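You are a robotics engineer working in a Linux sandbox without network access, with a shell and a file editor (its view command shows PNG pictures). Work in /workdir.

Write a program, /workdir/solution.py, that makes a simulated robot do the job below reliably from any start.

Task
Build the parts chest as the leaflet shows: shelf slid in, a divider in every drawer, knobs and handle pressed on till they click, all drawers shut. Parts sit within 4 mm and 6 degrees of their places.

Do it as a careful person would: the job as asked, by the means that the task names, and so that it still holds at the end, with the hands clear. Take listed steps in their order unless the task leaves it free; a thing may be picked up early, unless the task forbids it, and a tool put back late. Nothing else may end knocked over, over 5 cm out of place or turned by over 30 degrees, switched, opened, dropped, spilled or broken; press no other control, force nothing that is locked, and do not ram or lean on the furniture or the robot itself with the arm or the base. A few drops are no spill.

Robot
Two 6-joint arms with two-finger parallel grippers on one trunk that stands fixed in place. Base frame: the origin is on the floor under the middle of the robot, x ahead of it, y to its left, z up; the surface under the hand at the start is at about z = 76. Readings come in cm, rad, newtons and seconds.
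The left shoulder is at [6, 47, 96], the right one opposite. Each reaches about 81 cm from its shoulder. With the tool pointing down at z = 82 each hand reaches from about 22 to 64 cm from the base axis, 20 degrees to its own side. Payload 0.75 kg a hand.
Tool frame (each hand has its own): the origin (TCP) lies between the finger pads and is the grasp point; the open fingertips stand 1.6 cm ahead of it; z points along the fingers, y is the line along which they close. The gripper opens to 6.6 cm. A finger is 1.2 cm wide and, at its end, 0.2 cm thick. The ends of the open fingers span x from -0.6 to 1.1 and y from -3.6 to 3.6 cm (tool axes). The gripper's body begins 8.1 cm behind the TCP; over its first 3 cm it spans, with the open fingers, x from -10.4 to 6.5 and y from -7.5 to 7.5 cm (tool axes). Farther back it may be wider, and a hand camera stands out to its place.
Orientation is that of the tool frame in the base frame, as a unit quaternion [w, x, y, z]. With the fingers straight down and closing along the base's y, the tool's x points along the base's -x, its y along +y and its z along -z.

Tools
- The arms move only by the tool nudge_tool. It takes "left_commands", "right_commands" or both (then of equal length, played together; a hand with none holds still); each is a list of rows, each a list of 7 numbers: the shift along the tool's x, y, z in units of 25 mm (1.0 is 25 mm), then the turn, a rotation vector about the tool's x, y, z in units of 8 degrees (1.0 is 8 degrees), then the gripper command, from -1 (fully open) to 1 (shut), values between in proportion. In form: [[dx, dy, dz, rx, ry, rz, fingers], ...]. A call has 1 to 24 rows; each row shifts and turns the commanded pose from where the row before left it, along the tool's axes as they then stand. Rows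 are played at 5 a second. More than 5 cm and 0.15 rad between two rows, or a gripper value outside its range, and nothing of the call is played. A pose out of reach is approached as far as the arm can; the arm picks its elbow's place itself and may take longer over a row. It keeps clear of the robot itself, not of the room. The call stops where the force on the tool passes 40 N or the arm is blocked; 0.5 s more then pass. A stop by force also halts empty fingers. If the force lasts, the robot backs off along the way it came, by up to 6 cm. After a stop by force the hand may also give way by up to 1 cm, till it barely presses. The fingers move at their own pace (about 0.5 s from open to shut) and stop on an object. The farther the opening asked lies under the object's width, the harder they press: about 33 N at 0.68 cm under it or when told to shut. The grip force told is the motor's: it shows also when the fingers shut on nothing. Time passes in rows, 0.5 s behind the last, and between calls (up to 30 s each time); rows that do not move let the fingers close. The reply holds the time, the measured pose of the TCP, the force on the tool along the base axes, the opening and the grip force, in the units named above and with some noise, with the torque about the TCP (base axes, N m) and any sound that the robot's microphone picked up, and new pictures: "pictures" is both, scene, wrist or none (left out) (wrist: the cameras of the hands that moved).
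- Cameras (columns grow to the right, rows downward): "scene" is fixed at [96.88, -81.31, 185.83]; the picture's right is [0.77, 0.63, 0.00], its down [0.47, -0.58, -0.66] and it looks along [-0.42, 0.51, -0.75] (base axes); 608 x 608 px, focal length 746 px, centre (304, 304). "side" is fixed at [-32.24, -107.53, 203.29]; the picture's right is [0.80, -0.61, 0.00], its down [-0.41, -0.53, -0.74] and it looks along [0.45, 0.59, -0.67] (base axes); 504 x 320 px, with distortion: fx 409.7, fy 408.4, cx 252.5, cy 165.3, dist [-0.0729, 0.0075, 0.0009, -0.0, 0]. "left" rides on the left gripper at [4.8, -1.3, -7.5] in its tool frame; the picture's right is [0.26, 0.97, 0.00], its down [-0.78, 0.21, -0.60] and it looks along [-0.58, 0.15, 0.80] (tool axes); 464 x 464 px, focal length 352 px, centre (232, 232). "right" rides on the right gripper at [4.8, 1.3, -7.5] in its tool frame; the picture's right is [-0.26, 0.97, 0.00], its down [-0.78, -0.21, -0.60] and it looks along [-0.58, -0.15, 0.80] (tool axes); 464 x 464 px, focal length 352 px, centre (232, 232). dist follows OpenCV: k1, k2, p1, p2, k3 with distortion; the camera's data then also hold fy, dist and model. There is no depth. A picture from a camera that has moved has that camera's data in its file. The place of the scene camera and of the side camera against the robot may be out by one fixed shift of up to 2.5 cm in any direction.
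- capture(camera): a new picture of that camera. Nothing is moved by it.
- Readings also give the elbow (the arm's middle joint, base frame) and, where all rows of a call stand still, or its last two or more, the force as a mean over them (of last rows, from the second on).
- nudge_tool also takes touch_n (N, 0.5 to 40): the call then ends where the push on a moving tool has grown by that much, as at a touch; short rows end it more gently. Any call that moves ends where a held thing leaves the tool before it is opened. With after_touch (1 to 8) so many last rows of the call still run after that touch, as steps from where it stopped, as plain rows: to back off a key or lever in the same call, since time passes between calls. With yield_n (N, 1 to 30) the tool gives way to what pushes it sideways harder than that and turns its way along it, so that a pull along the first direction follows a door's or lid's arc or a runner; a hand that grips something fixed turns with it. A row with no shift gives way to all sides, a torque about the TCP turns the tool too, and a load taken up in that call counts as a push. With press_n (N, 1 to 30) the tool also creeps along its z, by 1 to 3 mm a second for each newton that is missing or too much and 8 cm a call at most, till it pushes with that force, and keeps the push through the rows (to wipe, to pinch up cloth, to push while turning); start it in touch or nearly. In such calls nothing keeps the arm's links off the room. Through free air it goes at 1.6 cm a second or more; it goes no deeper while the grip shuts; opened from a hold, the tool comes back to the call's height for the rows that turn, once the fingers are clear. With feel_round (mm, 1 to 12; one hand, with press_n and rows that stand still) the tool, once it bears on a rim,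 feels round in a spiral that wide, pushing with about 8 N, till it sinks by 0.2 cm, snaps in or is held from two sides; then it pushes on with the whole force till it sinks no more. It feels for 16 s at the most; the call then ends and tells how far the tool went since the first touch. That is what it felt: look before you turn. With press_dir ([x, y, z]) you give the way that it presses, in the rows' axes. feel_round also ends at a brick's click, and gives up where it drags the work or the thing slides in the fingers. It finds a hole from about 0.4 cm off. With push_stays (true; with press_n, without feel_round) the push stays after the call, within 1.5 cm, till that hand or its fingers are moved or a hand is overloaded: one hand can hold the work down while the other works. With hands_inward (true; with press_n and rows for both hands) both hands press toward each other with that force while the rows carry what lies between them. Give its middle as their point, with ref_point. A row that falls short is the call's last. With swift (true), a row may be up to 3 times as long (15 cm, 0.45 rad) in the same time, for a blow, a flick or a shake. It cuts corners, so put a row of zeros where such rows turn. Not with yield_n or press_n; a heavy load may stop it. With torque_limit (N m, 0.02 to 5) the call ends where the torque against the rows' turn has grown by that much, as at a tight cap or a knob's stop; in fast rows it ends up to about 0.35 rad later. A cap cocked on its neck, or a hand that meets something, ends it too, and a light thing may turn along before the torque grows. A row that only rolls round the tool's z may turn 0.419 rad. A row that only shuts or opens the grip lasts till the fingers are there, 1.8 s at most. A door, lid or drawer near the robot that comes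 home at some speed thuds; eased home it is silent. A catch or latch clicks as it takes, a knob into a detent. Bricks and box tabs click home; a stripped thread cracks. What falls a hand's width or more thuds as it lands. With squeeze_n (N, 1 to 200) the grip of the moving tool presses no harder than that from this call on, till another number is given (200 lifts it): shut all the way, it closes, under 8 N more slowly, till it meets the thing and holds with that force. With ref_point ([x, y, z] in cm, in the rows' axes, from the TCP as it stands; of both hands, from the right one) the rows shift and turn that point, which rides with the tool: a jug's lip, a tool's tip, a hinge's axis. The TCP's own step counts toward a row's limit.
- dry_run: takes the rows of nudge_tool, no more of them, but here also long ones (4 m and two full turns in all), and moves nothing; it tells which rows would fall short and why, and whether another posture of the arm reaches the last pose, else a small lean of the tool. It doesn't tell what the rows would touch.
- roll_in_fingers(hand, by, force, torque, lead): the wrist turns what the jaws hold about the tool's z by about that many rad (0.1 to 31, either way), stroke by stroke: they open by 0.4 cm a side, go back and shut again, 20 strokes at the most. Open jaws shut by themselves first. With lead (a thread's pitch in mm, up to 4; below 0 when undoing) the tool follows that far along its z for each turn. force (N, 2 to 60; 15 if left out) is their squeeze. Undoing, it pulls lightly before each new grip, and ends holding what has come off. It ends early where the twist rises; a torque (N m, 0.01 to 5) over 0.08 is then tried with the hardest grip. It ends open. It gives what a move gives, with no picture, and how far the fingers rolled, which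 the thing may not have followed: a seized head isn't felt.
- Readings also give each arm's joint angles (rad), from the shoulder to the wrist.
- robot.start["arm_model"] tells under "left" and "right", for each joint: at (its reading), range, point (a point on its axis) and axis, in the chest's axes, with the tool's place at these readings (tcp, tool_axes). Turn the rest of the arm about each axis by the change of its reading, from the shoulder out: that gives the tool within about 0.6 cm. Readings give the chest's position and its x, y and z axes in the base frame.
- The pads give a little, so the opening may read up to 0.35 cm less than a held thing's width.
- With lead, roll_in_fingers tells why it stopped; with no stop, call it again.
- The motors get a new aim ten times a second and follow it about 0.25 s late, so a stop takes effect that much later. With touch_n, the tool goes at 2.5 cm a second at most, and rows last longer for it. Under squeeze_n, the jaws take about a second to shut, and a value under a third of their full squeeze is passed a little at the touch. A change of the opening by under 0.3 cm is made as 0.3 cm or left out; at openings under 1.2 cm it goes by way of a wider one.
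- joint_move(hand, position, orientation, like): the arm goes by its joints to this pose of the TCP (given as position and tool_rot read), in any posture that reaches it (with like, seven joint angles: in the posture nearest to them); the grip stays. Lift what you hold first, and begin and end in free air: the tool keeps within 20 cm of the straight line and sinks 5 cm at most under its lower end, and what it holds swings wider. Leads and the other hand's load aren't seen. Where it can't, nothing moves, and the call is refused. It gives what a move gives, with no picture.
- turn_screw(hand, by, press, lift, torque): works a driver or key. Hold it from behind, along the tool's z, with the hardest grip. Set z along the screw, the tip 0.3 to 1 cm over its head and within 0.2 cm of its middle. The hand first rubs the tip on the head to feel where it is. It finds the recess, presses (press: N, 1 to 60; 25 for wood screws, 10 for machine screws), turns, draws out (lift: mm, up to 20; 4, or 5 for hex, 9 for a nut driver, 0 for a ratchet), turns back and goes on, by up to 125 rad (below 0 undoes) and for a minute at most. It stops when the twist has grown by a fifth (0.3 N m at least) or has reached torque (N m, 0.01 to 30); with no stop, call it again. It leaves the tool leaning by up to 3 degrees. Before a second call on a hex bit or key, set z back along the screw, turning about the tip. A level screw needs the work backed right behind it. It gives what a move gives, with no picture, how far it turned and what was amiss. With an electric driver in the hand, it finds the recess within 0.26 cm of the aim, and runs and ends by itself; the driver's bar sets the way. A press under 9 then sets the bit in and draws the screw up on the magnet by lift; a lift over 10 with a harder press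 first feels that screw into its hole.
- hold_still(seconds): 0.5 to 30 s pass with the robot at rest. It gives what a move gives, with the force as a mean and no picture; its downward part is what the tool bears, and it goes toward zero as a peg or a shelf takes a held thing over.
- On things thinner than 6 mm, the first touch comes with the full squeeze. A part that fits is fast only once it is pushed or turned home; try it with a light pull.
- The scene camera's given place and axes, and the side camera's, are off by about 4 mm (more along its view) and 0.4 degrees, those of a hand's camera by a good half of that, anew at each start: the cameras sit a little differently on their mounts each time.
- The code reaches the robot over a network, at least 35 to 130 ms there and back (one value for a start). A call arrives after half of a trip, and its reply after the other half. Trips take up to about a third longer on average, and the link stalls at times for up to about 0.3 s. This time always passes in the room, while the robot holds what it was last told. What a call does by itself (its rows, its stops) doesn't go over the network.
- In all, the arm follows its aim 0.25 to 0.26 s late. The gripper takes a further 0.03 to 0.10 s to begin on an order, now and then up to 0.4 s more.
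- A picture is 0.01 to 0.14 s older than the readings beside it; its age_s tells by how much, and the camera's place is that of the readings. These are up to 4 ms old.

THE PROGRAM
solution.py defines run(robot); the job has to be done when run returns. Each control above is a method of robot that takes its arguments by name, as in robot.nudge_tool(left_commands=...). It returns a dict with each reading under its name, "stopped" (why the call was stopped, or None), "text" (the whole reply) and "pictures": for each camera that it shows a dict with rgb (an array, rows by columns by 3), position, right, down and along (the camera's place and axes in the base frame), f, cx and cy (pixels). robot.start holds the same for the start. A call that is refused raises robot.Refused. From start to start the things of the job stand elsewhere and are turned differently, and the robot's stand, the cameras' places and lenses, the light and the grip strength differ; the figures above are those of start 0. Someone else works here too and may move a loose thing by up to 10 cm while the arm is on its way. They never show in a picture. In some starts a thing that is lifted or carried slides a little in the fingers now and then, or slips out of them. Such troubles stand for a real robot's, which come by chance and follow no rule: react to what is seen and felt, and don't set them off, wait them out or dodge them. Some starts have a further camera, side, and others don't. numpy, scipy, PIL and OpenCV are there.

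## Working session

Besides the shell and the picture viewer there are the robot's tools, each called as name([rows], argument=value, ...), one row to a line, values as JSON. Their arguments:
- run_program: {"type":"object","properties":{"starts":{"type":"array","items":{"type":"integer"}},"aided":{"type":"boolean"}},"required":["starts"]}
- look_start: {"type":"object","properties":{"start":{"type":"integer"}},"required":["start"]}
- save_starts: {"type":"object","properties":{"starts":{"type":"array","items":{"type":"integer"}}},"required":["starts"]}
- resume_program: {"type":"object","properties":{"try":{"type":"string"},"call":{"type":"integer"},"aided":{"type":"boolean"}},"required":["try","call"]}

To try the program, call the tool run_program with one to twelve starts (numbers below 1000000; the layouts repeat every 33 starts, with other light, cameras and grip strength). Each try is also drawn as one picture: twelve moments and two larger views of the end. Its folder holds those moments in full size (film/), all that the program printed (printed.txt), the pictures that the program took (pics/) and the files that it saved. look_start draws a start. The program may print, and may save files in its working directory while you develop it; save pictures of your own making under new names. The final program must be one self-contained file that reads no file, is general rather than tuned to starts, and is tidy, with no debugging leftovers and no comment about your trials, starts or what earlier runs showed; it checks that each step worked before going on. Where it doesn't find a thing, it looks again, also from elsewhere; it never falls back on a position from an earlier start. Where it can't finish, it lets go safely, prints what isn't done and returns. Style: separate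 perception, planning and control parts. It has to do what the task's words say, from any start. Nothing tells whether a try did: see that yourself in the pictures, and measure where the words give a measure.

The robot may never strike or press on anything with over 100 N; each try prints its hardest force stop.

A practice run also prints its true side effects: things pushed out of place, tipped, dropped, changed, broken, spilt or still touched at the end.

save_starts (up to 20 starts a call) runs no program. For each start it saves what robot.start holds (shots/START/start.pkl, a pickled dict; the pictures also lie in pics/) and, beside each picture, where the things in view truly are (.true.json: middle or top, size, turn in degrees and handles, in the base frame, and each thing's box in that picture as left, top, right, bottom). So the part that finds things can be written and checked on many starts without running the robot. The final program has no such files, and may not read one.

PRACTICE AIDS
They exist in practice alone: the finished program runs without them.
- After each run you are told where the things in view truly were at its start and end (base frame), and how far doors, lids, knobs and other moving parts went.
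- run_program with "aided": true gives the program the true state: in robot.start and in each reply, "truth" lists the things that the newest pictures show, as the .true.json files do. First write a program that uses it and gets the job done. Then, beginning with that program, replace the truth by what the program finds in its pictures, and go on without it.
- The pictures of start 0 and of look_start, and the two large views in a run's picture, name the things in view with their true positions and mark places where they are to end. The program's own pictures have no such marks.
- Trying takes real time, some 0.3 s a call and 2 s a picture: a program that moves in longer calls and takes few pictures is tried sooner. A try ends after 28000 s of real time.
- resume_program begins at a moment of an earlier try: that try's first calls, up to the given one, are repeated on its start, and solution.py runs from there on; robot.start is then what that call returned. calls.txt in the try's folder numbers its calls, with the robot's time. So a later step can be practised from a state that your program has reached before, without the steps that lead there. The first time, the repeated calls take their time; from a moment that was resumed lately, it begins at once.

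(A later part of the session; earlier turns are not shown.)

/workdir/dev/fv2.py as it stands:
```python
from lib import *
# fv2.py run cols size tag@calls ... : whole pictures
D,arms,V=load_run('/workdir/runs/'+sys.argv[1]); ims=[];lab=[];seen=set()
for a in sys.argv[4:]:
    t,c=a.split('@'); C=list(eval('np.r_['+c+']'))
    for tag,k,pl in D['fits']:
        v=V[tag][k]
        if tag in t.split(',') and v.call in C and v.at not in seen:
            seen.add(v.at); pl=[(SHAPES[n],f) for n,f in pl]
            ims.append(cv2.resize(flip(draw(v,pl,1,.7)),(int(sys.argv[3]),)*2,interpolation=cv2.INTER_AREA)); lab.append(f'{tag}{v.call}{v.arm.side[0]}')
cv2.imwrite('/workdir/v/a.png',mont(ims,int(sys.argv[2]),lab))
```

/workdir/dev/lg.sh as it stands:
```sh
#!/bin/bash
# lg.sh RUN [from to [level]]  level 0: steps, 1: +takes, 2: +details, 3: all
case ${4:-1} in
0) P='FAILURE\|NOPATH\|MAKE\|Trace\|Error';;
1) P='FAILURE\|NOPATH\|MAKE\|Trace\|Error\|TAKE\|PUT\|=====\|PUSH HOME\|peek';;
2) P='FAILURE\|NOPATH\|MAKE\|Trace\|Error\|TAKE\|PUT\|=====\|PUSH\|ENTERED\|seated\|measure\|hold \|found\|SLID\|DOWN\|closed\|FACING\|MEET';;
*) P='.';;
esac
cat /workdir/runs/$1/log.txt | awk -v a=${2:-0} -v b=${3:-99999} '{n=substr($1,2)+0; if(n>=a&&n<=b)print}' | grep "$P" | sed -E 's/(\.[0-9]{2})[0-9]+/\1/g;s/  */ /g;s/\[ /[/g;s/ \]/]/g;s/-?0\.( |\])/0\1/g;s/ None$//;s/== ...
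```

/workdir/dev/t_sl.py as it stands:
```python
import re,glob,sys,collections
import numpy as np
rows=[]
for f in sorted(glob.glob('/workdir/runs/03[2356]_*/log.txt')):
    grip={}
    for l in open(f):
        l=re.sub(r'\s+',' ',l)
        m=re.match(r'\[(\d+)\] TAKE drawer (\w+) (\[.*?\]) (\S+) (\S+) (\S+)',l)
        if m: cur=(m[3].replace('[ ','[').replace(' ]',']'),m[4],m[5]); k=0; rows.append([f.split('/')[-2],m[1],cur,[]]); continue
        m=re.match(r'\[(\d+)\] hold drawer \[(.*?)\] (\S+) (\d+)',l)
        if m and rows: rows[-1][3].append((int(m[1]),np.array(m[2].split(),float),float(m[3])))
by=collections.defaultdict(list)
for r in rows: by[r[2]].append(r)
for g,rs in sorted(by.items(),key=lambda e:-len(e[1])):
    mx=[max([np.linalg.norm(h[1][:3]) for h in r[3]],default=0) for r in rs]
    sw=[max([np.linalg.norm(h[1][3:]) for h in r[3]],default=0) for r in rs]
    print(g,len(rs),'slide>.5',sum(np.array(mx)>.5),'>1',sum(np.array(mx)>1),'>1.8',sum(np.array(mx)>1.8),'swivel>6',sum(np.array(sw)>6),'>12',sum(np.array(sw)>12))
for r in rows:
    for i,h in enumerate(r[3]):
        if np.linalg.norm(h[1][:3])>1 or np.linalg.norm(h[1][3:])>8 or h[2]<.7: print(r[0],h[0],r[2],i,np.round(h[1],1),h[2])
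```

run_program(starts=[436,437,438,439,440,441,442,443,444,445,446,447], aided=true)

```text
start 436: the program ran to its end; ended at 2292 s after 1610 calls; force stops 0; side effects: none; picture: runs/037_start436/film.png
truly, at the start (base frame, cm): chest case middle [59.5, -7.4, 81.3], turned -85.0 degrees; ribbed shelf middle [54.7, -55.7, 76.7], turned 161.0 degrees; small steel drawer middle [44.6, 27.8, 77.8], turned -89.0 degrees; drawer divider middle [53.3, -30.8, 78.4], turned -90.0 degrees; small steel drawer middle [42.8, 17.8, 77.8], turned -84.0 degrees; drawer divider middle [53.3, -34.0, 78.4], turned -90.0 degrees; small steel drawer middle [47.7, 8.7, 77.8], turned -86.0 degrees; drawer divider middle [53.3, -37.2, 78.4], turned -90.0 degrees; small steel drawer middle [58.1, 28.1, 77.8], turned -80.0 degrees; drawer divider middle [53.2, -40.4, 78.4], turned -90.0 degrees; small steel drawer middle [54.4, 18.0, 77.8], turned -109.0 degrees; drawer divider middle [53.2, -43.6, 78.4], turned -90.0 degrees; small steel drawer middle [58.8, 6.5, 77.8], turned -100.0 degrees; drawer divider middle [53.2, -46.8, 78.4], turned -90.0 degrees; red knob middle [57.5, -21.3, 76.8], turned -164.0 degrees; red knob middle [38.8, -1.6, 76.9], turned -155.0 degrees
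truly, at the end (base frame, cm): chest case middle [53.9, 1.8, 81.3], turned -86.0 degrees; ribbed shelf middle [53.9, 1.7, 82.2], turned 94.0 degrees; small steel drawer middle [53.9, 1.8, 79.2], turned -86.0 degrees; drawer divider middle [53.8, 7.4, 79.2], turned 4.0 degrees; small steel drawer middle [54.3, -3.8, 83.5], turned -86.0 degrees; drawer divider middle [53.9, 7.3, 83.5], turned 4.0 degrees; small steel drawer middle [54.3, -3.9, 79.2], turned -86.0 degrees; drawer divider middle [54.3, 1.7, 79.2], turned -176.0 degrees; small steel drawer middle [53.6, 7.4, 83.5], turned -86.0 degrees; drawer divider middle [54.6, -3.8, 79.2], turned 4.0 degrees; small steel drawer middle [53.9, 1.7, 83.5], turned -86.0 degrees; drawer divider middle [54.3, 1.7, 83.5], turned 4.0 degrees; small steel drawer middle [53.5, 7.4, 79.2], turned -86.0 degrees; drawer divider middle [54.6, -3.8, 83.5], turned 4.0 degrees; red knob middle [49.7, -4.1, 83.5], turned 94.0 degrees; red knob middle [49.3, 1.5, 79.2], turned 94.0 degrees
1610 calls 0 failures; left 0

start 437: the program ran to its end; ended at 2743 s after 1748 calls; force stops 1, the hardest at 40 N; side effects: none; picture: runs/037_start437/film.png
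truly, at the start (base frame, cm): chest case middle [56.9, -1.9, 81.3], turned 105.0 degrees; ribbed shelf middle [67.3, -23.1, 77.7], turned 19.0 degrees; small steel drawer middle [45.5, 42.0, 77.8], turned -73.0 degrees; drawer divider middle [50.1, -18.0, 78.4], turned -88.0 degrees; small steel drawer middle [42.0, 32.9, 77.8], turned -106.0 degrees; drawer divider middle [50.2, -21.2, 78.4], turned -88.0 degrees; small steel drawer middle [53.0, 13.9, 77.8], turned -68.0 degrees; drawer divider middle [50.3, -24.4, 78.4], turned -88.0 degrees; small steel drawer middle [62.5, 40.9, 77.8], turned -91.0 degrees; drawer divider middle [50.4, -27.6, 78.4], turned -88.0 degrees; small steel drawer middle [58.1, 32.3, 77.8], turned -86.0 degrees; drawer divider middle [50.5, -30.8, 78.4], turned -88.0 degrees; small steel drawer middle [54.2, 25.1, 77.8], turned -87.0 degrees; drawer divider middle [50.6, -34.0, 78.4], turned -88.0 degrees; red knob middle [39.6, -4.1, 76.8], turned 166.0 degrees; red knob middle [47.5, -2.3, 76.8], turned -167.0 degrees
truly, at the end (base frame, cm): chest case middle [51.0, 1.0, 81.3], turned -110.0 degrees; ribbed shelf middle [50.8, 1.0, 82.2], turned 69.0 degrees; small steel drawer middle [50.9, 0.9, 83.5], turned -110.0 degrees; drawer divider middle [53.1, 6.0, 83.5], turned -20.0 degrees; small steel drawer middle [49.0, -4.3, 79.2], turned -110.0 degrees; drawer divider middle [53.1, 6.3, 79.2], turned -19.0 degrees; small steel drawer middle [49.1, -4.3, 83.5], turned -110.0 degrees; drawer divider middle [51.3, 1.0, 79.2], turned -20.0 degrees; small steel drawer middle [52.9, 6.4, 79.2], turned -110.0 degrees; drawer divider middle [49.3, -4.5, 79.2], turned 160.0 degrees; small steel drawer middle [51.0, 1.1, 79.2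], turned -110.0 degrees; drawer divider middle [49.3, -4.4, 83.5], turned -19.0 degrees; small steel drawer middle [52.9, 6.2, 83.5], turned -110.0 degrees; drawer divider middle [51.2, 0.8, 83.5], turned -20.0 degrees; red knob middle [46.6, 2.5, 83.5], turned -110.0 degrees; red knob middle [48.5, 7.7, 83.5], turned -110.0 degrees
1748 calls 1 failures; left 0

start 438: the program ran to its end; ended at 2584 s after 1566 calls; force stops 0; side effects: none; picture: runs/037_start438/film.png
truly, at the start (base frame, cm): chest case middle [54.8, -20.6, 81.3], turned -85.0 degrees; ribbed shelf middle [61.4, -43.8, 78.3], turned -88.0 degrees; small steel drawer middle [46.1, 20.9, 77.8], turned -86.0 degrees; drawer divider middle [51.8, -35.4, 78.4], turned -88.0 degrees; small steel drawer middle [42.6, 13.3, 77.8], turned -88.0 degrees; drawer divider middle [51.9, -38.6, 78.4], turned -88.0 degrees; small steel drawer middle [43.1, 3.2, 77.8], turned -99.0 degrees; drawer divider middle [52.0, -41.8, 78.4], turned -88.0 degrees; small steel drawer middle [59.2, 20.8, 77.8], turned -76.0 degrees; drawer divider middle [52.1, -45.0, 78.4], turned -88.0 degrees; small steel drawer middle [57.0, 12.4, 77.8], turned -92.0 degrees; drawer divider middle [52.2, -48.2, 78.4], turned -88.0 degrees; small steel drawer middle [60.5, -5.7, 77.8], turned -82.0 degrees; drawer divider middle [52.3, -51.4, 78.4], turned -88.0 degrees; red knob middle [46.0, -62.4, 76.8], turned -132.0 degrees; red knob middle [38.1, -53.4, 76.9], turned -40.0 degrees
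truly, at the end (base frame, cm): chest case middle [45.6, 1.5, 81.3], turned -94.0 degrees; ribbed shelf middle [45.7, 1.4, 82.2], turned -94.0 degrees; small steel drawer middle [45.3, -4.2, 83.5], turned -94.0 degrees; drawer divider middle [46.0, 1.4, 79.2], turned 176.0 degrees; small steel drawer middle [45.7, 1.4, 83.5], turned -94.0 degrees; drawer divider middle [45.6, -4.2, 83.5], turned -4.0 degrees; small steel drawer middle [46.1, 7.2, 79.2], turned -94.0 degrees; drawer divider middle [46.5, 7.1, 83.5], turned -4.0 degrees; small steel drawer middle [46.1, 7.2, 83.5], turned -94.0 degrees; drawer divider middle [45.6, -4.3, 79.2], turned -4.0 degrees; small steel drawer middle [45.3, -4.2, 79.2], turned -94.0 degrees; drawer divider middle [46.0, 1.4, 83.5], turned -4.0 degrees; small steel drawer middle [45.7, 1.5, 79.2], turned -94.0 degrees; drawer divider middle [46.4, 7.2, 79.2], turned -4.0 degrees; red knob middle [40.7, -3.9, 79.2], turned 86.0 degrees; red knob middle [41.5, 7.5, 83.5], turned 86.0 degrees
1566 calls 3 failures; left 0

start 439: the program ran to its end; ended at 3660 s after 2260 calls; force stops 1, the hardest at 40 N; side effects: none; picture: runs/037_start439/film.png
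truly, at the start (base frame, cm): chest case middle [54.4, -2.6, 81.3], turned 105.0 degrees; ribbed shelf middle [64.4, -34.2, 78.1], turned 110.0 degrees; small steel drawer middle [44.5, 42.4, 77.8], turned -101.0 degrees; drawer divider middle [52.0, -17.0, 78.4], turned -90.0 degrees; small steel drawer middle [45.8, 30.8, 77.8], turned -81.0 degrees; drawer divider middle [52.0, -20.2, 78.4], turned -90.0 degrees; small steel drawer middle [46.8, 23.1, 77.8], turned -94.0 degrees; drawer divider middle [52.0, -23.4, 78.4], turned -90.0 degrees; small steel drawer middle [63.5, 43.2, 77.8], turned -111.0 degrees; drawer divider middle [52.0, -26.6, 78.4], turned -90.0 degrees; small steel drawer middle [58.0, 34.0, 77.8], turned -79.0 degrees; drawer divider middle [52.0, -29.8, 78.4], turned -90.0 degrees; small steel drawer middle [59.7, 21.9, 77.8], turned -109.0 degrees; drawer divider middle [52.0, -33.0, 78.4], turned -90.0 degrees; red knob middle [37.3, -31.5, 76.8], turned -146.0 degrees; red knob middle [44.6, 13.5, 76.9], turned -20.0 degrees
truly, at the end (base frame, cm): chest case middle [54.8, -5.6, 81.3], turned -105.0 degrees; ribbed shelf middle [54.8, -5.5, 82.2], turned 75.0 degrees; small steel drawer middle [53.3, -11.1, 79.2], turned -105.0 degrees; drawer divider middle [56.6, -0.1, 83.5], turned -15.0 degrees; small steel drawer middle [54.8, -5.4, 83.5], turned -105.0 degrees; drawer divider middle [56.6, -0.1, 79.2], turned -15.0 degrees; small steel drawer middle [53.4, -10.8, 83.5], turned -105.0 degrees; drawer divider middle [55.2, -5.5, 83.5], turned 165.0 degrees; small steel drawer middle [56.3, -0.1, 83.5], turned -105.0 degrees; drawer divider middle [53.7, -10.8, 83.5], turned 165.0 degrees; small steel drawer middle [54.9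, -5.5, 79.2], turned -105.0 degrees; drawer divider middle [53.6, -11.2, 79.2], turned 164.0 degrees; small steel drawer middle [56.4, -0.1, 79.2], turned -105.0 degrees; drawer divider middle [55.2, -5.5, 79.2], turned 164.0 degrees; red knob middle [49.0, -9.6, 83.5], turned 75.0 degrees; red knob middle [50.4, -4.3, 79.2], turned 75.0 degrees
2260 calls 8 failures; left 0

start 440: the program ran to its end; ended at 2985 s after 1867 calls; force stops 0; side effects: none; picture: runs/037_start440/film.png
truly, at the start (base frame, cm): chest case middle [59.9, -9.0, 81.3], turned -87.0 degrees; ribbed shelf middle [66.8, -37.7, 78.3], turned -71.0 degrees; small steel drawer middle [47.4, 35.4, 77.8], turned -87.0 degrees; drawer divider middle [52.6, -29.1, 78.4], turned -87.0 degrees; small steel drawer middle [43.8, 23.4, 77.8], turned -73.0 degrees; drawer divider middle [52.8, -32.3, 78.4], turned -87.0 degrees; small steel drawer middle [45.9, 11.5, 77.8], turned -62.0 degrees; drawer divider middle [53.0, -35.5, 78.4], turned -87.0 degrees; small steel drawer middle [69.3, 30.3, 77.8], turned -118.0 degrees; drawer divider middle [53.2, -38.7, 78.4], turned -87.0 degrees; small steel drawer middle [57.7, 26.5, 77.8], turned -91.0 degrees; drawer divider middle [53.3, -41.9, 78.4], turned -87.0 degrees; small steel drawer middle [58.2, 11.9, 77.8], turned -60.0 degrees; drawer divider middle [53.5, -45.1, 78.4], turned -87.0 degrees; red knob middle [47.6, -2.7, 76.8], turned 94.0 degrees; red knob middle [40.9, 3.9, 76.8], turned -134.0 degrees
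truly, at the end (base frame, cm): chest case middle [56.3, -3.6, 81.3], turned -117.0 degrees; ribbed shelf middle [56.3, -3.7, 82.2], turned -117.0 degrees; small steel drawer middle [53.7, -8.6, 83.5], turned -117.0 degrees; drawer divider middle [53.9, -8.7, 83.5], turned -28.0 degrees; small steel drawer middle [58.8, 1.3, 79.2], turned -117.0 degrees; drawer divider middle [53.9, -8.9, 79.2], turned -27.0 degrees; small steel drawer middle [56.3, -3.7, 79.2], turned -117.0 degrees; drawer divider middle [56.6, -3.8, 79.2], turned -27.0 degrees; small steel drawer middle [56.3, -3.7, 83.5], turned -117.0 degrees; drawer divider middle [59.1, 1.1, 79.2], turned -27.0 degrees; small steel drawer middle [53.7, -8.7, 79.2], turned -117.0 degrees; drawer divider middle [59.0, 1.1, 83.5], turned -27.0 degrees; small steel drawer middle [58.8, 1.2, 83.5], turned -117.0 degrees; drawer divider middle [56.5, -3.8, 83.5], turned -27.0 degrees; red knob middle [54.7, 3.3, 79.2], turned 63.0 degrees; red knob middle [52.2, -1.5, 79.2], turned 63.0 degrees
1867 calls 4 failures; left 0

start 441: the program ran to its end; ended at 2239 s after 1439 calls; force stops 0; side effects: none; picture: runs/037_start441/film.png
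truly, at the start (base frame, cm): chest case middle [53.9, -5.8, 81.3], turned -123.0 degrees; ribbed shelf middle [64.4, -42.1, 78.3], turned 89.0 degrees; small steel drawer middle [47.1, 28.8, 77.8], turned -92.0 degrees; drawer divider middle [53.0, -26.8, 78.4], turned -88.0 degrees; small steel drawer middle [47.2, 21.4, 77.8], turned -91.0 degrees; drawer divider middle [53.1, -30.0, 78.4], turned -88.0 degrees; small steel drawer middle [46.5, 9.7, 77.8], turned -72.0 degrees; drawer divider middle [53.2, -33.2, 78.4], turned -88.0 degrees; small steel drawer middle [66.7, 33.1, 77.8], turned -77.0 degrees; drawer divider middle [53.3, -36.4, 78.4], turned -88.0 degrees; small steel drawer middle [58.9, 20.6, 77.8], turned -92.0 degrees; drawer divider middle [53.4, -39.6, 78.4], turned -88.0 degrees; small steel drawer middle [58.8, 13.1, 77.8], turned -88.0 degrees; drawer divider middle [53.5, -42.8, 78.4], turned -88.0 degrees; red knob middle [36.4, -45.5, 76.8], turned 109.0 degrees; red knob middle [46.6, -50.8, 76.8], turned 89.0 degrees
truly, at the end (base frame, cm): chest case middle [53.1, 2.3, 81.3], turned -106.0 degrees; ribbed shelf middle [53.0, 2.2, 82.2], turned 74.0 degrees; small steel drawer middle [51.6, -3.1, 83.5], turned -106.0 degrees; drawer divider middle [55.0, 7.4, 79.2], turned -16.0 degrees; small steel drawer middle [54.7, 7.5, 83.5], turned -106.0 degrees; drawer divider middle [53.4, 2.0, 83.5], turned -16.0 degrees; small steel drawer middle [53.1, 2.2, 79.2], turned -106.0 degrees; drawer divider middle [51.9, -3.3, 79.2], turned -17.0 degrees; small steel drawer middle [51.5, -3.2, 79.2], turned -107.0 degrees; drawer divider middle [51.9, -3.2, 83.5], turned -16.0 degrees; small steel drawer middle [53.1, 2.1, 83.5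], turned -106.0 degrees; drawer divider middle [55.0, 7.3, 83.5], turned -17.0 degrees; small steel drawer middle [54.7, 7.6, 79.2], turned -106.0 degrees; drawer divider middle [53.4, 2.1, 79.2], turned -17.0 degrees; red knob middle [50.3, 8.8, 83.5], turned 74.0 degrees; red knob middle [47.1, -1.8, 83.5], turned 74.0 degrees
1439 calls 1 failures; left 0

start 442: the program ran to its end; ended at 2168 s after 1450 calls; force stops 0; side effects: none; picture: runs/037_start442/film.png
truly, at the start (base frame, cm): chest case middle [56.5, -22.8, 81.3], turned 94.0 degrees; ribbed shelf middle [71.5, -47.5, 77.7], turned -161.0 degrees; small steel drawer middle [44.0, 21.4, 77.8], turned -95.0 degrees; drawer divider middle [51.8, -37.9, 78.4], turned -90.0 degrees; small steel drawer middle [42.0, 12.6, 77.8], turned -82.0 degrees; drawer divider middle [51.8, -41.1, 78.4], turned -90.0 degrees; small steel drawer middle [43.2, 4.4, 77.8], turned -87.0 degrees; drawer divider middle [51.8, -44.3, 78.4], turned -90.0 degrees; small steel drawer middle [59.0, 21.8, 77.8], turned -69.0 degrees; drawer divider middle [51.8, -47.5, 78.4], turned -90.0 degrees; small steel drawer middle [57.0, 12.9, 77.8], turned -85.0 degrees; drawer divider middle [51.8, -50.7, 78.4], turned -90.0 degrees; small steel drawer middle [58.2, -1.9, 77.8], turned -91.0 degrees; drawer divider middle [51.9, -53.9, 78.4], turned -90.0 degrees; red knob middle [47.6, -21.8, 76.8], turned 144.0 degrees; red knob middle [39.6, -42.3, 76.8], turned -57.0 degrees
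truly, at the end (base frame, cm): chest case middle [53.1, -0.3, 81.3], turned -103.0 degrees; ribbed shelf middle [53.1, -0.4, 82.2], turned -103.0 degrees; small steel drawer middle [51.8, -5.7, 83.5], turned -103.0 degrees; drawer divider middle [52.0, -5.8, 79.2], turned -14.0 degrees; small steel drawer middle [54.4, 5.3, 83.5], turned -103.0 degrees; drawer divider middle [53.3, -0.3, 79.2], turned -13.0 degrees; small steel drawer middle [54.4, 5.1, 79.2], turned -103.0 degrees; drawer divider middle [52.0, -5.8, 83.5], turned -13.0 degrees; small steel drawer middle [51.7, -5.7, 79.2], turned -104.0 degrees; drawer divider middle [54.7, 5.1, 79.2], turned -13.0 degrees; small steel drawer middle [53.1, -0.2, 79.2], turned -103.0 degrees; drawer divider middle [54.7, 5.2, 83.5], turned -13.0 degrees; small steel drawer middle [53.1, -0.4, 83.5], turned -103.0 degrees; drawer divider middle [53.3, -0.5, 83.5], turned -14.0 degrees; red knob middle [49.9, 6.3, 83.5], turned -103.0 degrees; red knob middle [47.3, -4.5, 79.2], turned 76.0 degrees
1450 calls 0 failures; left 0

start 443: the program ran to its end; ended at 2381 s after 1649 calls; force stops 0; side effects: none; picture: runs/037_start443/film.png
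truly, at the start (base frame, cm): chest case middle [58.1, -7.1, 81.3], turned -95.0 degrees; ribbed shelf middle [68.1, -34.8, 78.1], turned 51.0 degrees; small steel drawer middle [44.8, 33.5, 77.8], turned -86.0 degrees; drawer divider middle [51.2, -22.6, 78.4], turned -91.0 degrees; small steel drawer middle [44.1, 22.7, 77.8], turned -108.0 degrees; drawer divider middle [51.2, -25.8, 78.4], turned -91.0 degrees; small steel drawer middle [48.0, 14.0, 77.8], turned -101.0 degrees; drawer divider middle [51.1, -29.0, 78.4], turned -91.0 degrees; small steel drawer middle [67.9, 33.1, 77.8], turned -122.0 degrees; drawer divider middle [51.1, -32.2, 78.4], turned -91.0 degrees; small steel drawer middle [60.5, 22.6, 77.8], turned -70.0 degrees; drawer divider middle [51.0, -35.3, 78.4], turned -91.0 degrees; small steel drawer middle [59.5, 10.5, 77.8], turned -109.0 degrees; drawer divider middle [51.0, -38.5, 78.4], turned -91.0 degrees; red knob middle [36.8, -3.2, 76.8], turned -161.0 degrees; red knob middle [39.0, 8.2, 76.9], turned 88.0 degrees
truly, at the end (base frame, cm): chest case middle [54.5, -1.4, 81.3], turned -98.0 degrees; ribbed shelf middle [54.5, -1.5, 82.2], turned 82.0 degrees; small steel drawer middle [53.7, -7.1, 79.2], turned -98.0 degrees; drawer divider middle [54.8, -1.6, 79.2], turned -8.0 degrees; small steel drawer middle [54.5, -1.5, 83.5], turned -98.0 degrees; drawer divider middle [55.7, 3.9, 83.5], turned -8.0 degrees; small steel drawer middle [53.7, -7.0, 83.5], turned -98.0 degrees; drawer divider middle [55.7, 4.0, 79.2], turned -8.0 degrees; small steel drawer middle [54.5, -1.5, 79.2], turned -98.0 degrees; drawer divider middle [54.0, -7.0, 83.5], turned -8.0 degrees; small steel drawer middle [55.3, 4.1, 79.2], turned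 -98.0 degrees; drawer divider middle [54.0, -7.1, 79.2], turned 171.0 degrees; small steel drawer middle [55.4, 4.0, 83.5], turned -98.0 degrees; drawer divider middle [54.8, -1.5, 83.5], turned 172.0 degrees; red knob middle [49.2, -6.4, 79.2], turned 82.0 degrees; red knob middle [50.0, -0.9, 79.2], turned 82.0 degrees
1649 calls 0 failures; left 0

start 444: the program ran to its end; ended at 2152 s after 1453 calls; force stops 0; side effects: none; picture: runs/037_start444/film.png
truly, at the start (base frame, cm): chest case middle [57.7, -2.6, 81.3], turned -80.0 degrees; ribbed shelf middle [71.7, -29.3, 77.9], turned 31.0 degrees; small steel drawer middle [45.4, 33.5, 77.8], turned -70.0 degrees; drawer divider middle [53.0, -28.4, 78.4], turned -97.0 degrees; small steel drawer middle [42.6, 23.9, 77.8], turned -82.0 degrees; drawer divider middle [52.6, -31.6, 78.4], turned -97.0 degrees; small steel drawer middle [42.1, 15.5, 77.8], turned -76.0 degrees; drawer divider middle [52.2, -34.8, 78.4], turned -97.0 degrees; small steel drawer middle [56.4, 34.2, 77.8], turned -80.0 degrees; drawer divider middle [51.8, -38.0, 78.4], turned -97.0 degrees; small steel drawer middle [58.3, 24.4, 77.8], turned -103.0 degrees; drawer divider middle [51.4, -41.1, 78.4], turned -97.0 degrees; small steel drawer middle [59.9, 11.9, 77.8], turned -74.0 degrees; drawer divider middle [51.0, -44.3, 78.4], turned -97.0 degrees; red knob middle [57.7, -17.7, 76.8], turned -132.0 degrees; red knob middle [45.0, -16.4, 76.8], turned -115.0 degrees
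truly, at the end (base frame, cm): chest case middle [51.3, 3.3, 81.3], turned -87.0 degrees; ribbed shelf middle [51.3, 3.3, 82.2], turned 93.0 degrees; small steel drawer middle [51.5, -2.2, 83.5], turned -87.0 degrees; drawer divider middle [51.4, 8.8, 83.5], turned 3.0 degrees; small steel drawer middle [51.3, 3.4, 83.5], turned -87.0 degrees; drawer divider middle [51.5, 3.4, 79.2], turned 3.0 degrees; small steel drawer middle [51.0, 8.9, 79.2], turned -87.0 degrees; drawer divider middle [51.8, -2.3, 83.5], turned 3.0 degrees; small steel drawer middle [51.3, 3.4, 79.2], turned -87.0 degrees; drawer divider middle [51.8, -2.4, 79.2], turned 2.0 degrees; small steel drawer middle [51.5, -2.3, 79.2], turned -88.0 degrees; drawer divider middle [51.6, 3.3, 83.5], turned 3.0 degrees; small steel drawer middle [51.0, 8.8, 83.5], turned -87.0 degrees; drawer divider middle [51.3, 8.9, 79.2], turned 2.0 degrees; red knob middle [46.4, 8.6, 83.5], turned -87.0 degrees; red knob middle [46.7, 3.2, 79.2], turned -87.0 degrees
1453 calls 0 failures; left 0

start 445: the program ran to its end; ended at 2469 s after 1594 calls; force stops 0; side effects: none; picture: runs/037_start445/film.png
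truly, at the start (base frame, cm): chest case middle [55.6, 2.2, 81.3], turned -103.0 degrees; ribbed shelf middle [72.1, -19.7, 77.9], turned 174.0 degrees; small steel drawer middle [43.2, 41.4, 77.8], turned -71.0 degrees; drawer divider middle [54.8, -13.7, 78.4], turned -95.0 degrees; small steel drawer middle [45.9, 32.7, 77.8], turned -89.0 degrees; drawer divider middle [54.5, -16.9, 78.4], turned -95.0 degrees; small steel drawer middle [46.2, 23.5, 77.8], turned -88.0 degrees; drawer divider middle [54.2, -20.1, 78.4], turned -95.0 degrees; small steel drawer middle [67.4, 43.4, 77.8], turned -92.0 degrees; drawer divider middle [53.9, -23.3, 78.4], turned -95.0 degrees; small steel drawer middle [57.2, 35.0, 77.8], turned -100.0 degrees; drawer divider middle [53.6, -26.5, 78.4], turned -95.0 degrees; small steel drawer middle [57.4, 19.4, 77.8], turned -96.0 degrees; drawer divider middle [53.3, -29.7, 78.4], turned -95.0 degrees; red knob middle [56.4, -40.0, 76.8], turned -102.0 degrees; red knob middle [45.7, 1.6, 76.9], turned -56.0 degrees
truly, at the end (base frame, cm): chest case middle [52.8, 5.8, 81.3], turned -85.0 degrees; ribbed shelf middle [52.9, 5.7, 82.2], turned 95.0 degrees; small steel drawer middle [52.9, 5.9, 79.2], turned -85.0 degrees; drawer divider middle [52.6, 11.4, 79.2], turned 5.0 degrees; small steel drawer middle [53.4, 0.3, 83.5], turned -85.0 degrees; drawer divider middle [52.7, 11.2, 83.5], turned 5.0 degrees; small steel drawer middle [52.9, 5.8, 83.5], turned -85.0 degrees; drawer divider middle [53.5, 0.2, 79.2], turned 4.0 degrees; small steel drawer middle [52.4, 11.5, 79.2], turned -85.0 degrees; drawer divider middle [53.1, 5.9, 79.2], turned 5.0 degrees; small steel drawer middle [53.3, 0.2, 79.2], turned -86.0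 degrees; drawer divider middle [53.7, 0.3, 83.5], turned -175.0 degrees; small steel drawer middle [52.4, 11.3, 83.5], turned -85.0 degrees; drawer divider middle [53.2, 5.8, 83.5], turned 4.0 degrees; red knob middle [48.3, 5.4, 83.5], turned -85.0 degrees; red knob middle [47.8, 11.1, 79.2], turned 95.0 degrees
1594 calls 1 failures; left 0

start 446: the program ran to its end; ended at 2286 s after 1500 calls; force stops 0; side effects: none; picture: runs/037_start446/film.png
truly, at the start (base frame, cm): chest case middle [53.1, -6.0, 81.3], turned 100.0 degrees; ribbed shelf middle [67.4, -30.9, 77.8], turned -106.0 degrees; small steel drawer middle [44.4, 29.8, 77.8], turned -79.0 degrees; drawer divider middle [52.2, -25.5, 78.4], turned -90.0 degrees; small steel drawer middle [44.2, 21.2, 77.8], turned -89.0 degrees; drawer divider middle [52.2, -28.7, 78.4], turned -90.0 degrees; small steel drawer middle [44.1, 11.2, 77.8], turned -118.0 degrees; drawer divider middle [52.2, -31.9, 78.4], turned -90.0 degrees; small steel drawer middle [57.8, 31.9, 77.8], turned -68.0 degrees; drawer divider middle [52.2, -35.1, 78.4], turned -90.0 degrees; small steel drawer middle [59.8, 22.9, 77.8], turned -84.0 degrees; drawer divider middle [52.2, -38.3, 78.4], turned -90.0 degrees; small steel drawer middle [59.5, 14.6, 77.8], turned -81.0 degrees; drawer divider middle [52.2, -41.5, 78.4], turned -90.0 degrees; red knob middle [58.0, -20.8, 76.8], turned 176.0 degrees; red knob middle [47.0, -27.6, 76.8], turned -122.0 degrees
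truly, at the end (base frame, cm): chest case middle [54.5, 1.1, 81.3], turned -101.0 degrees; ribbed shelf middle [54.5, 1.0, 82.2], turned -101.0 degrees; small steel drawer middle [53.5, -4.5, 79.2], turned -101.0 degrees; drawer divider middle [55.9, 6.6, 79.2], turned -10.0 degrees; small steel drawer middle [55.6, 6.5, 83.5], turned -101.0 degrees; drawer divider middle [54.8, 1.0, 79.2], turned -11.0 degrees; small steel drawer middle [54.5, 1.0, 83.5], turned -101.0 degrees; drawer divider middle [53.8, -4.5, 83.5], turned -11.0 degrees; small steel drawer middle [53.5, -4.5, 83.5], turned -101.0 degrees; drawer divider middle [53.8, -4.6, 79.2], turned -12.0 degrees; small steel drawer middle [54.5, 1.0, 79.2], turned -101.0 degrees; drawer divider middle [55.9, 6.3, 83.5], turned 169.0 degrees; small steel drawer middle [55.6, 6.6, 79.2], turned -101.0 degrees; drawer divider middle [54.9, 0.9, 83.5], turned -11.0 degrees; red knob middle [51.0, 7.3, 83.5], turned 79.0 degrees; red knob middle [49.0, -3.6, 83.5], turned 79.0 degrees
1500 calls 0 failures; left 0

start 447: the program ran to its end; ended at 2541 s after 1612 calls; force stops 0; side effects: none; picture: runs/037_start447/film.png
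truly, at the start (base frame, cm): chest case middle [50.7, 6.1, 81.3], turned 94.0 degrees; ribbed shelf middle [68.1, -33.2, 77.9], turned 93.0 degrees; small steel drawer middle [45.3, 44.3, 77.8], turned -102.0 degrees; drawer divider middle [52.6, -13.9, 78.4], turned -88.0 degrees; small steel drawer middle [42.1, 34.1, 77.8], turned -86.0 degrees; drawer divider middle [52.7, -17.1, 78.4], turned -88.0 degrees; small steel drawer middle [41.8, 21.1, 77.8], turned -75.0 degrees; drawer divider middle [52.8, -20.3, 78.4], turned -88.0 degrees; small steel drawer middle [70.9, 42.3, 77.8], turned -114.0 degrees; drawer divider middle [52.9, -23.5, 78.4], turned -88.0 degrees; small steel drawer middle [56.5, 29.8, 77.8], turned -89.0 degrees; drawer divider middle [53.0, -26.7, 78.4], turned -88.0 degrees; small steel drawer middle [52.5, 19.6, 77.8], turned -92.0 degrees; drawer divider middle [53.1, -29.9, 78.4], turned -88.0 degrees; red knob middle [58.6, 6.8, 76.8], turned -81.0 degrees; red knob middle [48.9, -39.3, 76.9], turned 4.0 degrees
truly, at the end (base frame, cm): chest case middle [53.4, 5.4, 81.3], turned -82.0 degrees; ribbed shelf middle [53.4, 5.4, 82.2], turned 98.0 degrees; small steel drawer middle [53.4, 5.4, 79.2], turned -82.0 degrees; drawer divider middle [52.9, 11.1, 79.2], turned 8.0 degrees; small steel drawer middle [53.4, 5.5, 83.5], turned -82.0 degrees; drawer divider middle [52.9, 11.1, 83.5], turned 8.0 degrees; small steel drawer middle [54.2, -0.1, 83.5], turned -82.0 degrees; drawer divider middle [53.7, 5.4, 79.2], turned -172.0 degrees; small steel drawer middle [52.7, 11.0, 83.5], turned -82.0 degrees; drawer divider middle [54.4, -0.1, 83.5], turned 7.0 degrees; small steel drawer middle [52.6, 11.1, 79.2], turned -82.0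 degrees; drawer divider middle [54.4, 0.1, 79.2], turned 8.0 degrees; small steel drawer middle [54.2, 0.0, 79.2], turned -82.0 degrees; drawer divider middle [53.7, 5.6, 83.5], turned -172.0 degrees; red knob middle [48.1, 10.4, 83.5], turned 98.0 degrees; red knob middle [48.9, 4.7, 79.2], turned -82.0 degrees
1612 calls 1 failures; left 0
```

```bash
cd /workdir/dev; grep -h -H "FAILURE" /workdir/runs/037_*/log.txt | sed 's#/workdir/runs/037_start##;s#/log.txt##' | cut -c1-170; sed -i "s/03\[2356\]_\*/037_*/" t_sl.py; python3 t_sl.py; cat /tmp/s0 | tail -n +9
```

```text
437:[164] FAILURE the handle is not where it was fit_shelf>shift>shift>carry>put>measure  cpu32 w268
438:[332] FAILURE stopped in row 6 (left hand): the held thing left the tool; the commanded pose is now the measured one fit_divider>store_drawers>shift>carry>put>travel_
438:[1050] FAILURE stopped in row 18 (right hand): the held thing left the tool; the commanded pose is now the measured one fit_knob>shift>carry>put>travel_and_look>trave
438:[1458] FAILURE stopped in row 3 (right hand): the held thing left the tool; the commanded pose is now the measured one fit_handle>travel>go>follow>follow>run  cpu148 
439:[44] FAILURE stopped in row 7 (left hand): the force on the tool passed its limit at 40 N (the readings are from after the stop); the commanded pose is now the measur
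439:[55] FAILURE the drawer is not where it was regroup>put_down>put>measure  cpu19 w151
439:[83] FAILURE the drawer is not where it was set_upright>shift>carry>take>close_on>measure  cpu25 w200
439:[222] FAILURE stopped in row 7 (right hand): the held thing left the tool; the commanded pose is now the measured one fit_shelf>shift>carry>put>travel_and_look>travel
439:[1186] FAILURE the drawer has slid in the fingers fit_knob>take>check_hold  cpu120 w1275
439:[1389] FAILURE the knob does not go in fit_knob>attempts  cpu129 w1471
439:[1566] FAILURE stopped in row 1 (left hand): the held thing left the tool; the commanded pose is now the measured one fit_knob>travel_and_look>travel>go>follow>follow
439:[1910] FAILURE stopped in row 7 (left hand): the held thing left the tool; the commanded pose is now the measured one fit_drawer>slide_in>travel>go>follow>follow>run 
440:[394] FAILURE stopped in row 2 (left hand): the held thing left the tool; the commanded pose is now the measured one fit_divider>store_drawers>shift>carry>put>travel_
440:[670] FAILURE the drawer has slid in the fingers fit_knob>take>check_hold  cpu61 w742
440:[1271] FAILURE the knob does not go in fit_knob>attempts  cpu93 w1283
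440:[1752] FAILURE stopped in row 4 (left hand): the held thing left the tool; the commanded pose is now the measured one fit_handle>travel>go>follow>follow>run  cpu132 w
441:[268] FAILURE the drawer is not where it was fit_divider>shift>carry>take>close_on>measure  cpu36 w377
445:[129] FAILURE the shelf does not go home push_home  cpu25 w229
447:[821] FAILURE stopped in row 6 (left hand): the held thing left the tool; the commanded pose is now the measured one fit_knob>travel_and_look>travel>go>follow>follow>
('[0.5 0. 1.4]', '180', '42') 78 slide>.5 4 >1 2 >1.8 0 swivel>6 1 >12 0
('[-2.6 0. 1.4]', '0', '25') 67 slide>.5 1 >1 1 >1.8 0 swivel>6 0 >12 0
('[0.5 0. 1.4]', '0', '20') 62 slide>.5 1 >1 0 >1.8 0 swivel>6 0 >12 0
('[-2.6 0. 1.4]', '0', '42') 36 slide>.5 0 >1 0 >1.8 0 swivel>6 0 >12 0
('[1. 0. 1.4]', '0', '40') 25 slide>.5 0 >1 0 >1.8 0 swivel>6 0 >12 0
('[0. 0. 1.4]', '0', '0') 14 slide>.5 0 >1 0 >1.8 0 swivel>6 0 >12 0
('[-0. 0. 1.4]', '180', '0') 7 slide>.5 0 >1 0 >1.8 0 swivel>6 0 >12 0
('[-1. 0. 1.4]', '180', '40') 7 slide>.5 1 >1 1 >1.8 0 swivel>6 0 >12 0
('[2.6 0. 1.4]', '180', '42') 6 slide>.5 0 >1 0 >1.8 0 swivel>6 0 >12 0
('[-2.6 0. 2.4]', '0', '42') 5 slide>.5 0 >1 0 >1.8 0 swivel>6 0 >12 0
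('[-0.5 0. 1.4]', '180', '20') 4 slide>.5 0 >1 0 >1.8 0 swivel>6 0 >12 0
('[-4.1 -1. 2.5]', '-90', '25') 2 slide>.5 0 >1 0 >1.8 0 swivel>6 0 >12 0
('[-2.6 0. 2.4]', '0', '25') 1 slide>.5 0 >1 0 >1.8 0 swivel>6 0 >12 0
('[-1.2 0. 1.4]', '0', '22') 1 slide>.5 0 >1 0 >1.8 0 swivel>6 0 >12 0
('[2.3 0. 1.4]', '0', '-20') 1 slide>.5 0 >1 0 >1.8 0 swivel>6 0 >12 0
037_start439 42 ('[-2.6 0. 1.4]', '0', '25') 1 [ 0.9 -0.1  1.1  0.3 -5.6 -1. ] 0.45
037_start439 51 ('[-2.6 0. 1.4]', '0', '25') 2 [-0.2 -0.3  0.9 -0.4  4.1 -2.2] 0.43
037_start439 1186 ('[0.5 0. 1.4]', '180', '42') 0 [ 0.1  0.  -1.8 -0.   0.2 -0.1] 0.83
037_start440 670 ('[0.5 0. 1.4]', '180', '42') 0 [ 0.   0.  -1.8  0.   0.2 -0.7] 0.89
037_start442 336 ('[0.5 0. 1.4]', '0', '20') 1 [ 0.1 -0.  -0.  -0.4  1.2 -0.2] 0.68
037_start444 151 ('[0.5 0. 1.4]', '0', '20') 1 [-0.  -0.  -0.  -0.2  0.3 -0.1] 0.68
037_start444 219 ('[0.5 0. 1.4]', '0', '20') 0 [ 0.  -0.1 -0.  -0.2 -0.2  0.3] 0.69
037_start447 377 ('[-1. 0. 1.4]', '180', '40') 0 [ 0.   0.  -1.3 -0.1  4.3  0. ] 0.81
16 cas2 she2 kno9 dra24 div6 han1 66s 763 ok room1 way0 lifts 2,2 H[3, 7, 16, 1, 3] E[0, 0]  
18 kno12 cas4 she1 dra24 div6 han1 128s 805 ok room4 way0 lifts 6,2,2,2 H[0, 9, 8, 0, 13] E[0, 0]  
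20 cas3 she1 dra26 div6 kno8 han2 69s 806 ok room2 way1 lifts 2,2,2 H[8, 2, 16, 0, 6] E[6, 6]  
22 dra26 cas3 she1 div6 kno7 han2 70s 766 ok room1 way1 lifts 2,2,2 H[7, 8, 11, 1, 5] E[2, 4]  
24 cas3 she1 div6 dra24 kno9 han1 57s 772 ok room1 way0 lifts 6,2,2 H[7, 4, 15, 0, 4] E[0, 2]  
26 cas2 she1 div6 dra24 kno10 han2 52s 781 ok room0 way1 lifts 2,2 H[9, 4, 13, 0, 4] E[0, 3]  
28 she1 han2 dra24 div6 kno8 cas1 59s 733 ok room1 way0 lifts 2 H[3, 6, 11, 5, 5] E[0, 0]  
30 cas2 she1 dra36 div6 kno9 han1 64s 892 ok room2 way0 lifts 2,2 H[11, 3, 12, 9, 7] E[0, 0]  
32 cas3 she1 han3 dra24 div6 kno8 67s 763 ok room1 way0 lifts 2,2,2 H[2, 5, 20, 0, 3] E[0, 1]  
```

```bash
cd /workdir/dev; W=190 ./lg.sh 037_start439 20 135 2 | grep -v "confirm\|faced\|like" | head -60; grep -i "force" /workdir/runs/037_start437/log.txt | head -3; grep -n -i "stop" /workdir/runs/037_start437/log.txt | head; python3 fv2.py 037_start439 4 440 m,h@30:84
```

```text
20 found leaflet [67.67 7.32 76. 2.34 22.]
20 found case [54.21 -2.14 76. -164.54 0]
20 found long strip [42.95 -23.15 76. 0.05 0]
20 found rack [51.97 -24.77 76. 0.08 0]
20 found short strip [41.16 5.33 76. 0.17 0]
20 found divider [51.76 -23.06 76.8 90.05 0]
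20 found divider [51.74 -19.86 76.8 89.64 0]
20 found divider [51.73 -26.29 76.8 90.1 0]
20 found divider [51.8 -16.81 76.8 89.66 0]
20 found divider [51.74 -32.68 76.8 89.98 0]
20 found divider [51.72 -29.48 76.8 89.65 0]
20 found drawer [59.1 22.42 76. -17.92 0]
20 found drawer [62.69 43.78 76. -19.68 0]
20 found drawer [43.71 42.77 76. -10.77 0]
20 found drawer [57.25 34.51 76. 12.31 0]
20 found drawer [45.06 31.25 76. 9.32 0]
20 found drawer [46.2 23.59 76. -3.43 0]
20 found shelf [64.16 -33.68 77.39 19.81 9.]
20 found rest [63.6 -26.3 76. -5. 0]
20 found knob [45.14 -40.66 76.8 177.14 0]
20 found knob [61.21 -16.75 76.8 171.9 0]
20 found knob [43.71 14.07 76.8 159.77 0]
20 found knob [44.48 -7.8 76.8 34.81 0]
20 found knob [53.06 -42.07 76.8 49.93 0]
20 found knob [36.93 -30.77 76.8 109.96 0]
20 found handle [54.63 14.11 76.62 -106.13 93.5]
22 = fitting a shelf cpu12 w85
22 MAKE WAY drawer
22 TAKE drawer left [-2.6 0 1.4] 0 25 0.0 [59.1 22.42 76. -17.92 0]
23 measure drawer [59.16 22.45 76.12 -18.06 0.12] [0.05 0.05 0.12 0.01 -0.12 -0.14] 0.97 73
28 measure drawer [59.15 22.44 76.11 -18. 0.12] [0 -0.01 0.11 0.1 -0.07 0.06] 0.95 73
34 closed 5.08
38 hold drawer [0.05 -0.01 -0.04 -0.04 0.02 0.53] 0.91 73 1
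38 PUT drawer [67.55 34. 76. 0 0]
42 hold drawer [0.89 -0.12 1.12 0.28 -5.55 -0.99] 0.45 72 1
44 FAILURE stopped in row 7 (left hand): the force on the tool passed its limit at 40 N (the readings are from after the stop); the commanded pose is now the measured one fit_shelf>shift>shi
46 PUT drawer [59.55 22. 76. 0 0]
51 hold drawer [-0.15 -0.29 0.92 -0.4 4.07 -2.22] 0.43 73 1
55 measure drawer [57.87 22.22 76.05 0.38 0.17] [-1.74 0.23 0.05 0 -0.17 0.37] 0.56 58
55 FAILURE the drawer is not where it was regroup>put_down>put>measure cpu19 w151
78 found drawer [54.49 41.05 76. 25.74 0] [-1.3 6.98 0 0 0 13.43]
78 found drawer [53.76 22.55 77.79 -2. 26.57] [-5.86 0.55 1.79 0.67 26.57 -2.03]
80 = setting a drawer upright cpu24 w194
80 TAKE drawer left [1. 0 1.4] 0 40 0.0 [53.76 22.55 77.79 -2. 26.57]
83 measure drawer [53.55 24.02 77.99 4.65 18.06] [-0.32 1.46 0.07 -2.22 -8.47 6.22] 0.57 43
83 FAILURE the drawer is not where it was set_upright>shift>carry>take>close_on>measure cpu25 w200
107 found drawer [58.1 31.85 79.6 173.83 180] [2.78 9.46 3.38 5.51 153.33 1.03]
109 = setting a drawer upright cpu27 w238
109 TAKE drawer left [-0.5 0 1.4] 180 20 0.0 [58.1 31.85 79.6 173.83 180]
110 measure drawer [58.11 31.85 79.64 173.94 179.87] [-0.02 0 -0.04 0.12 -0.05 -0.1] 1.0 20
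115 measure drawer [58.12 31.85 79.62 173.96 179.54] [-0.01 0 0.02 0.23 -0.26 -0.02] 1.0 23
121 closed 5.08
123 hold drawer [-0.02 -0.03 0.01 -0.42 -0.05 0.23] 0.92 26 1
123 PUT drawer [51.55 50 79.6 -60 180]
127 hold drawer [0 0 0.01 0.06 0.03 0.04] 0.9 26 1
131 measure drawer [51.45 49.84 79.56 -60.65 179.64] [0.06 0.11 0.04 0.16 0.32 0.32] 0.95 20
131 TAKE drawer left [1. 0 1.4] 0 40 0.0 [51.45 49.84 79.56 -60.65 179.64]
[1722] PUSH 36 [50.34  0.09 91.77] [2.1, 4.1, 2.2] ['stopped in row 1 (right hand): the force on the tool passed its limit at 40 N (the readings are from after the stop); the commanded pose is now the measured one']
1440:[1703] FEEL ['the left tool went since the first touch: [-0.37, 0.2, -0.65]', 'stopped in row 2 (left hand): it sank and bears again, or is held from two sides; the commanded pose is now the measured one']
1460:[1722] PUSH 36 [50.34  0.09 91.77] [2.1, 4.1, 2.2] ['stopped in row 1 (right hand): the force on the tool passed its limit at 40 N (the readings are from after the stop); the commanded pose is now the measured one']
```

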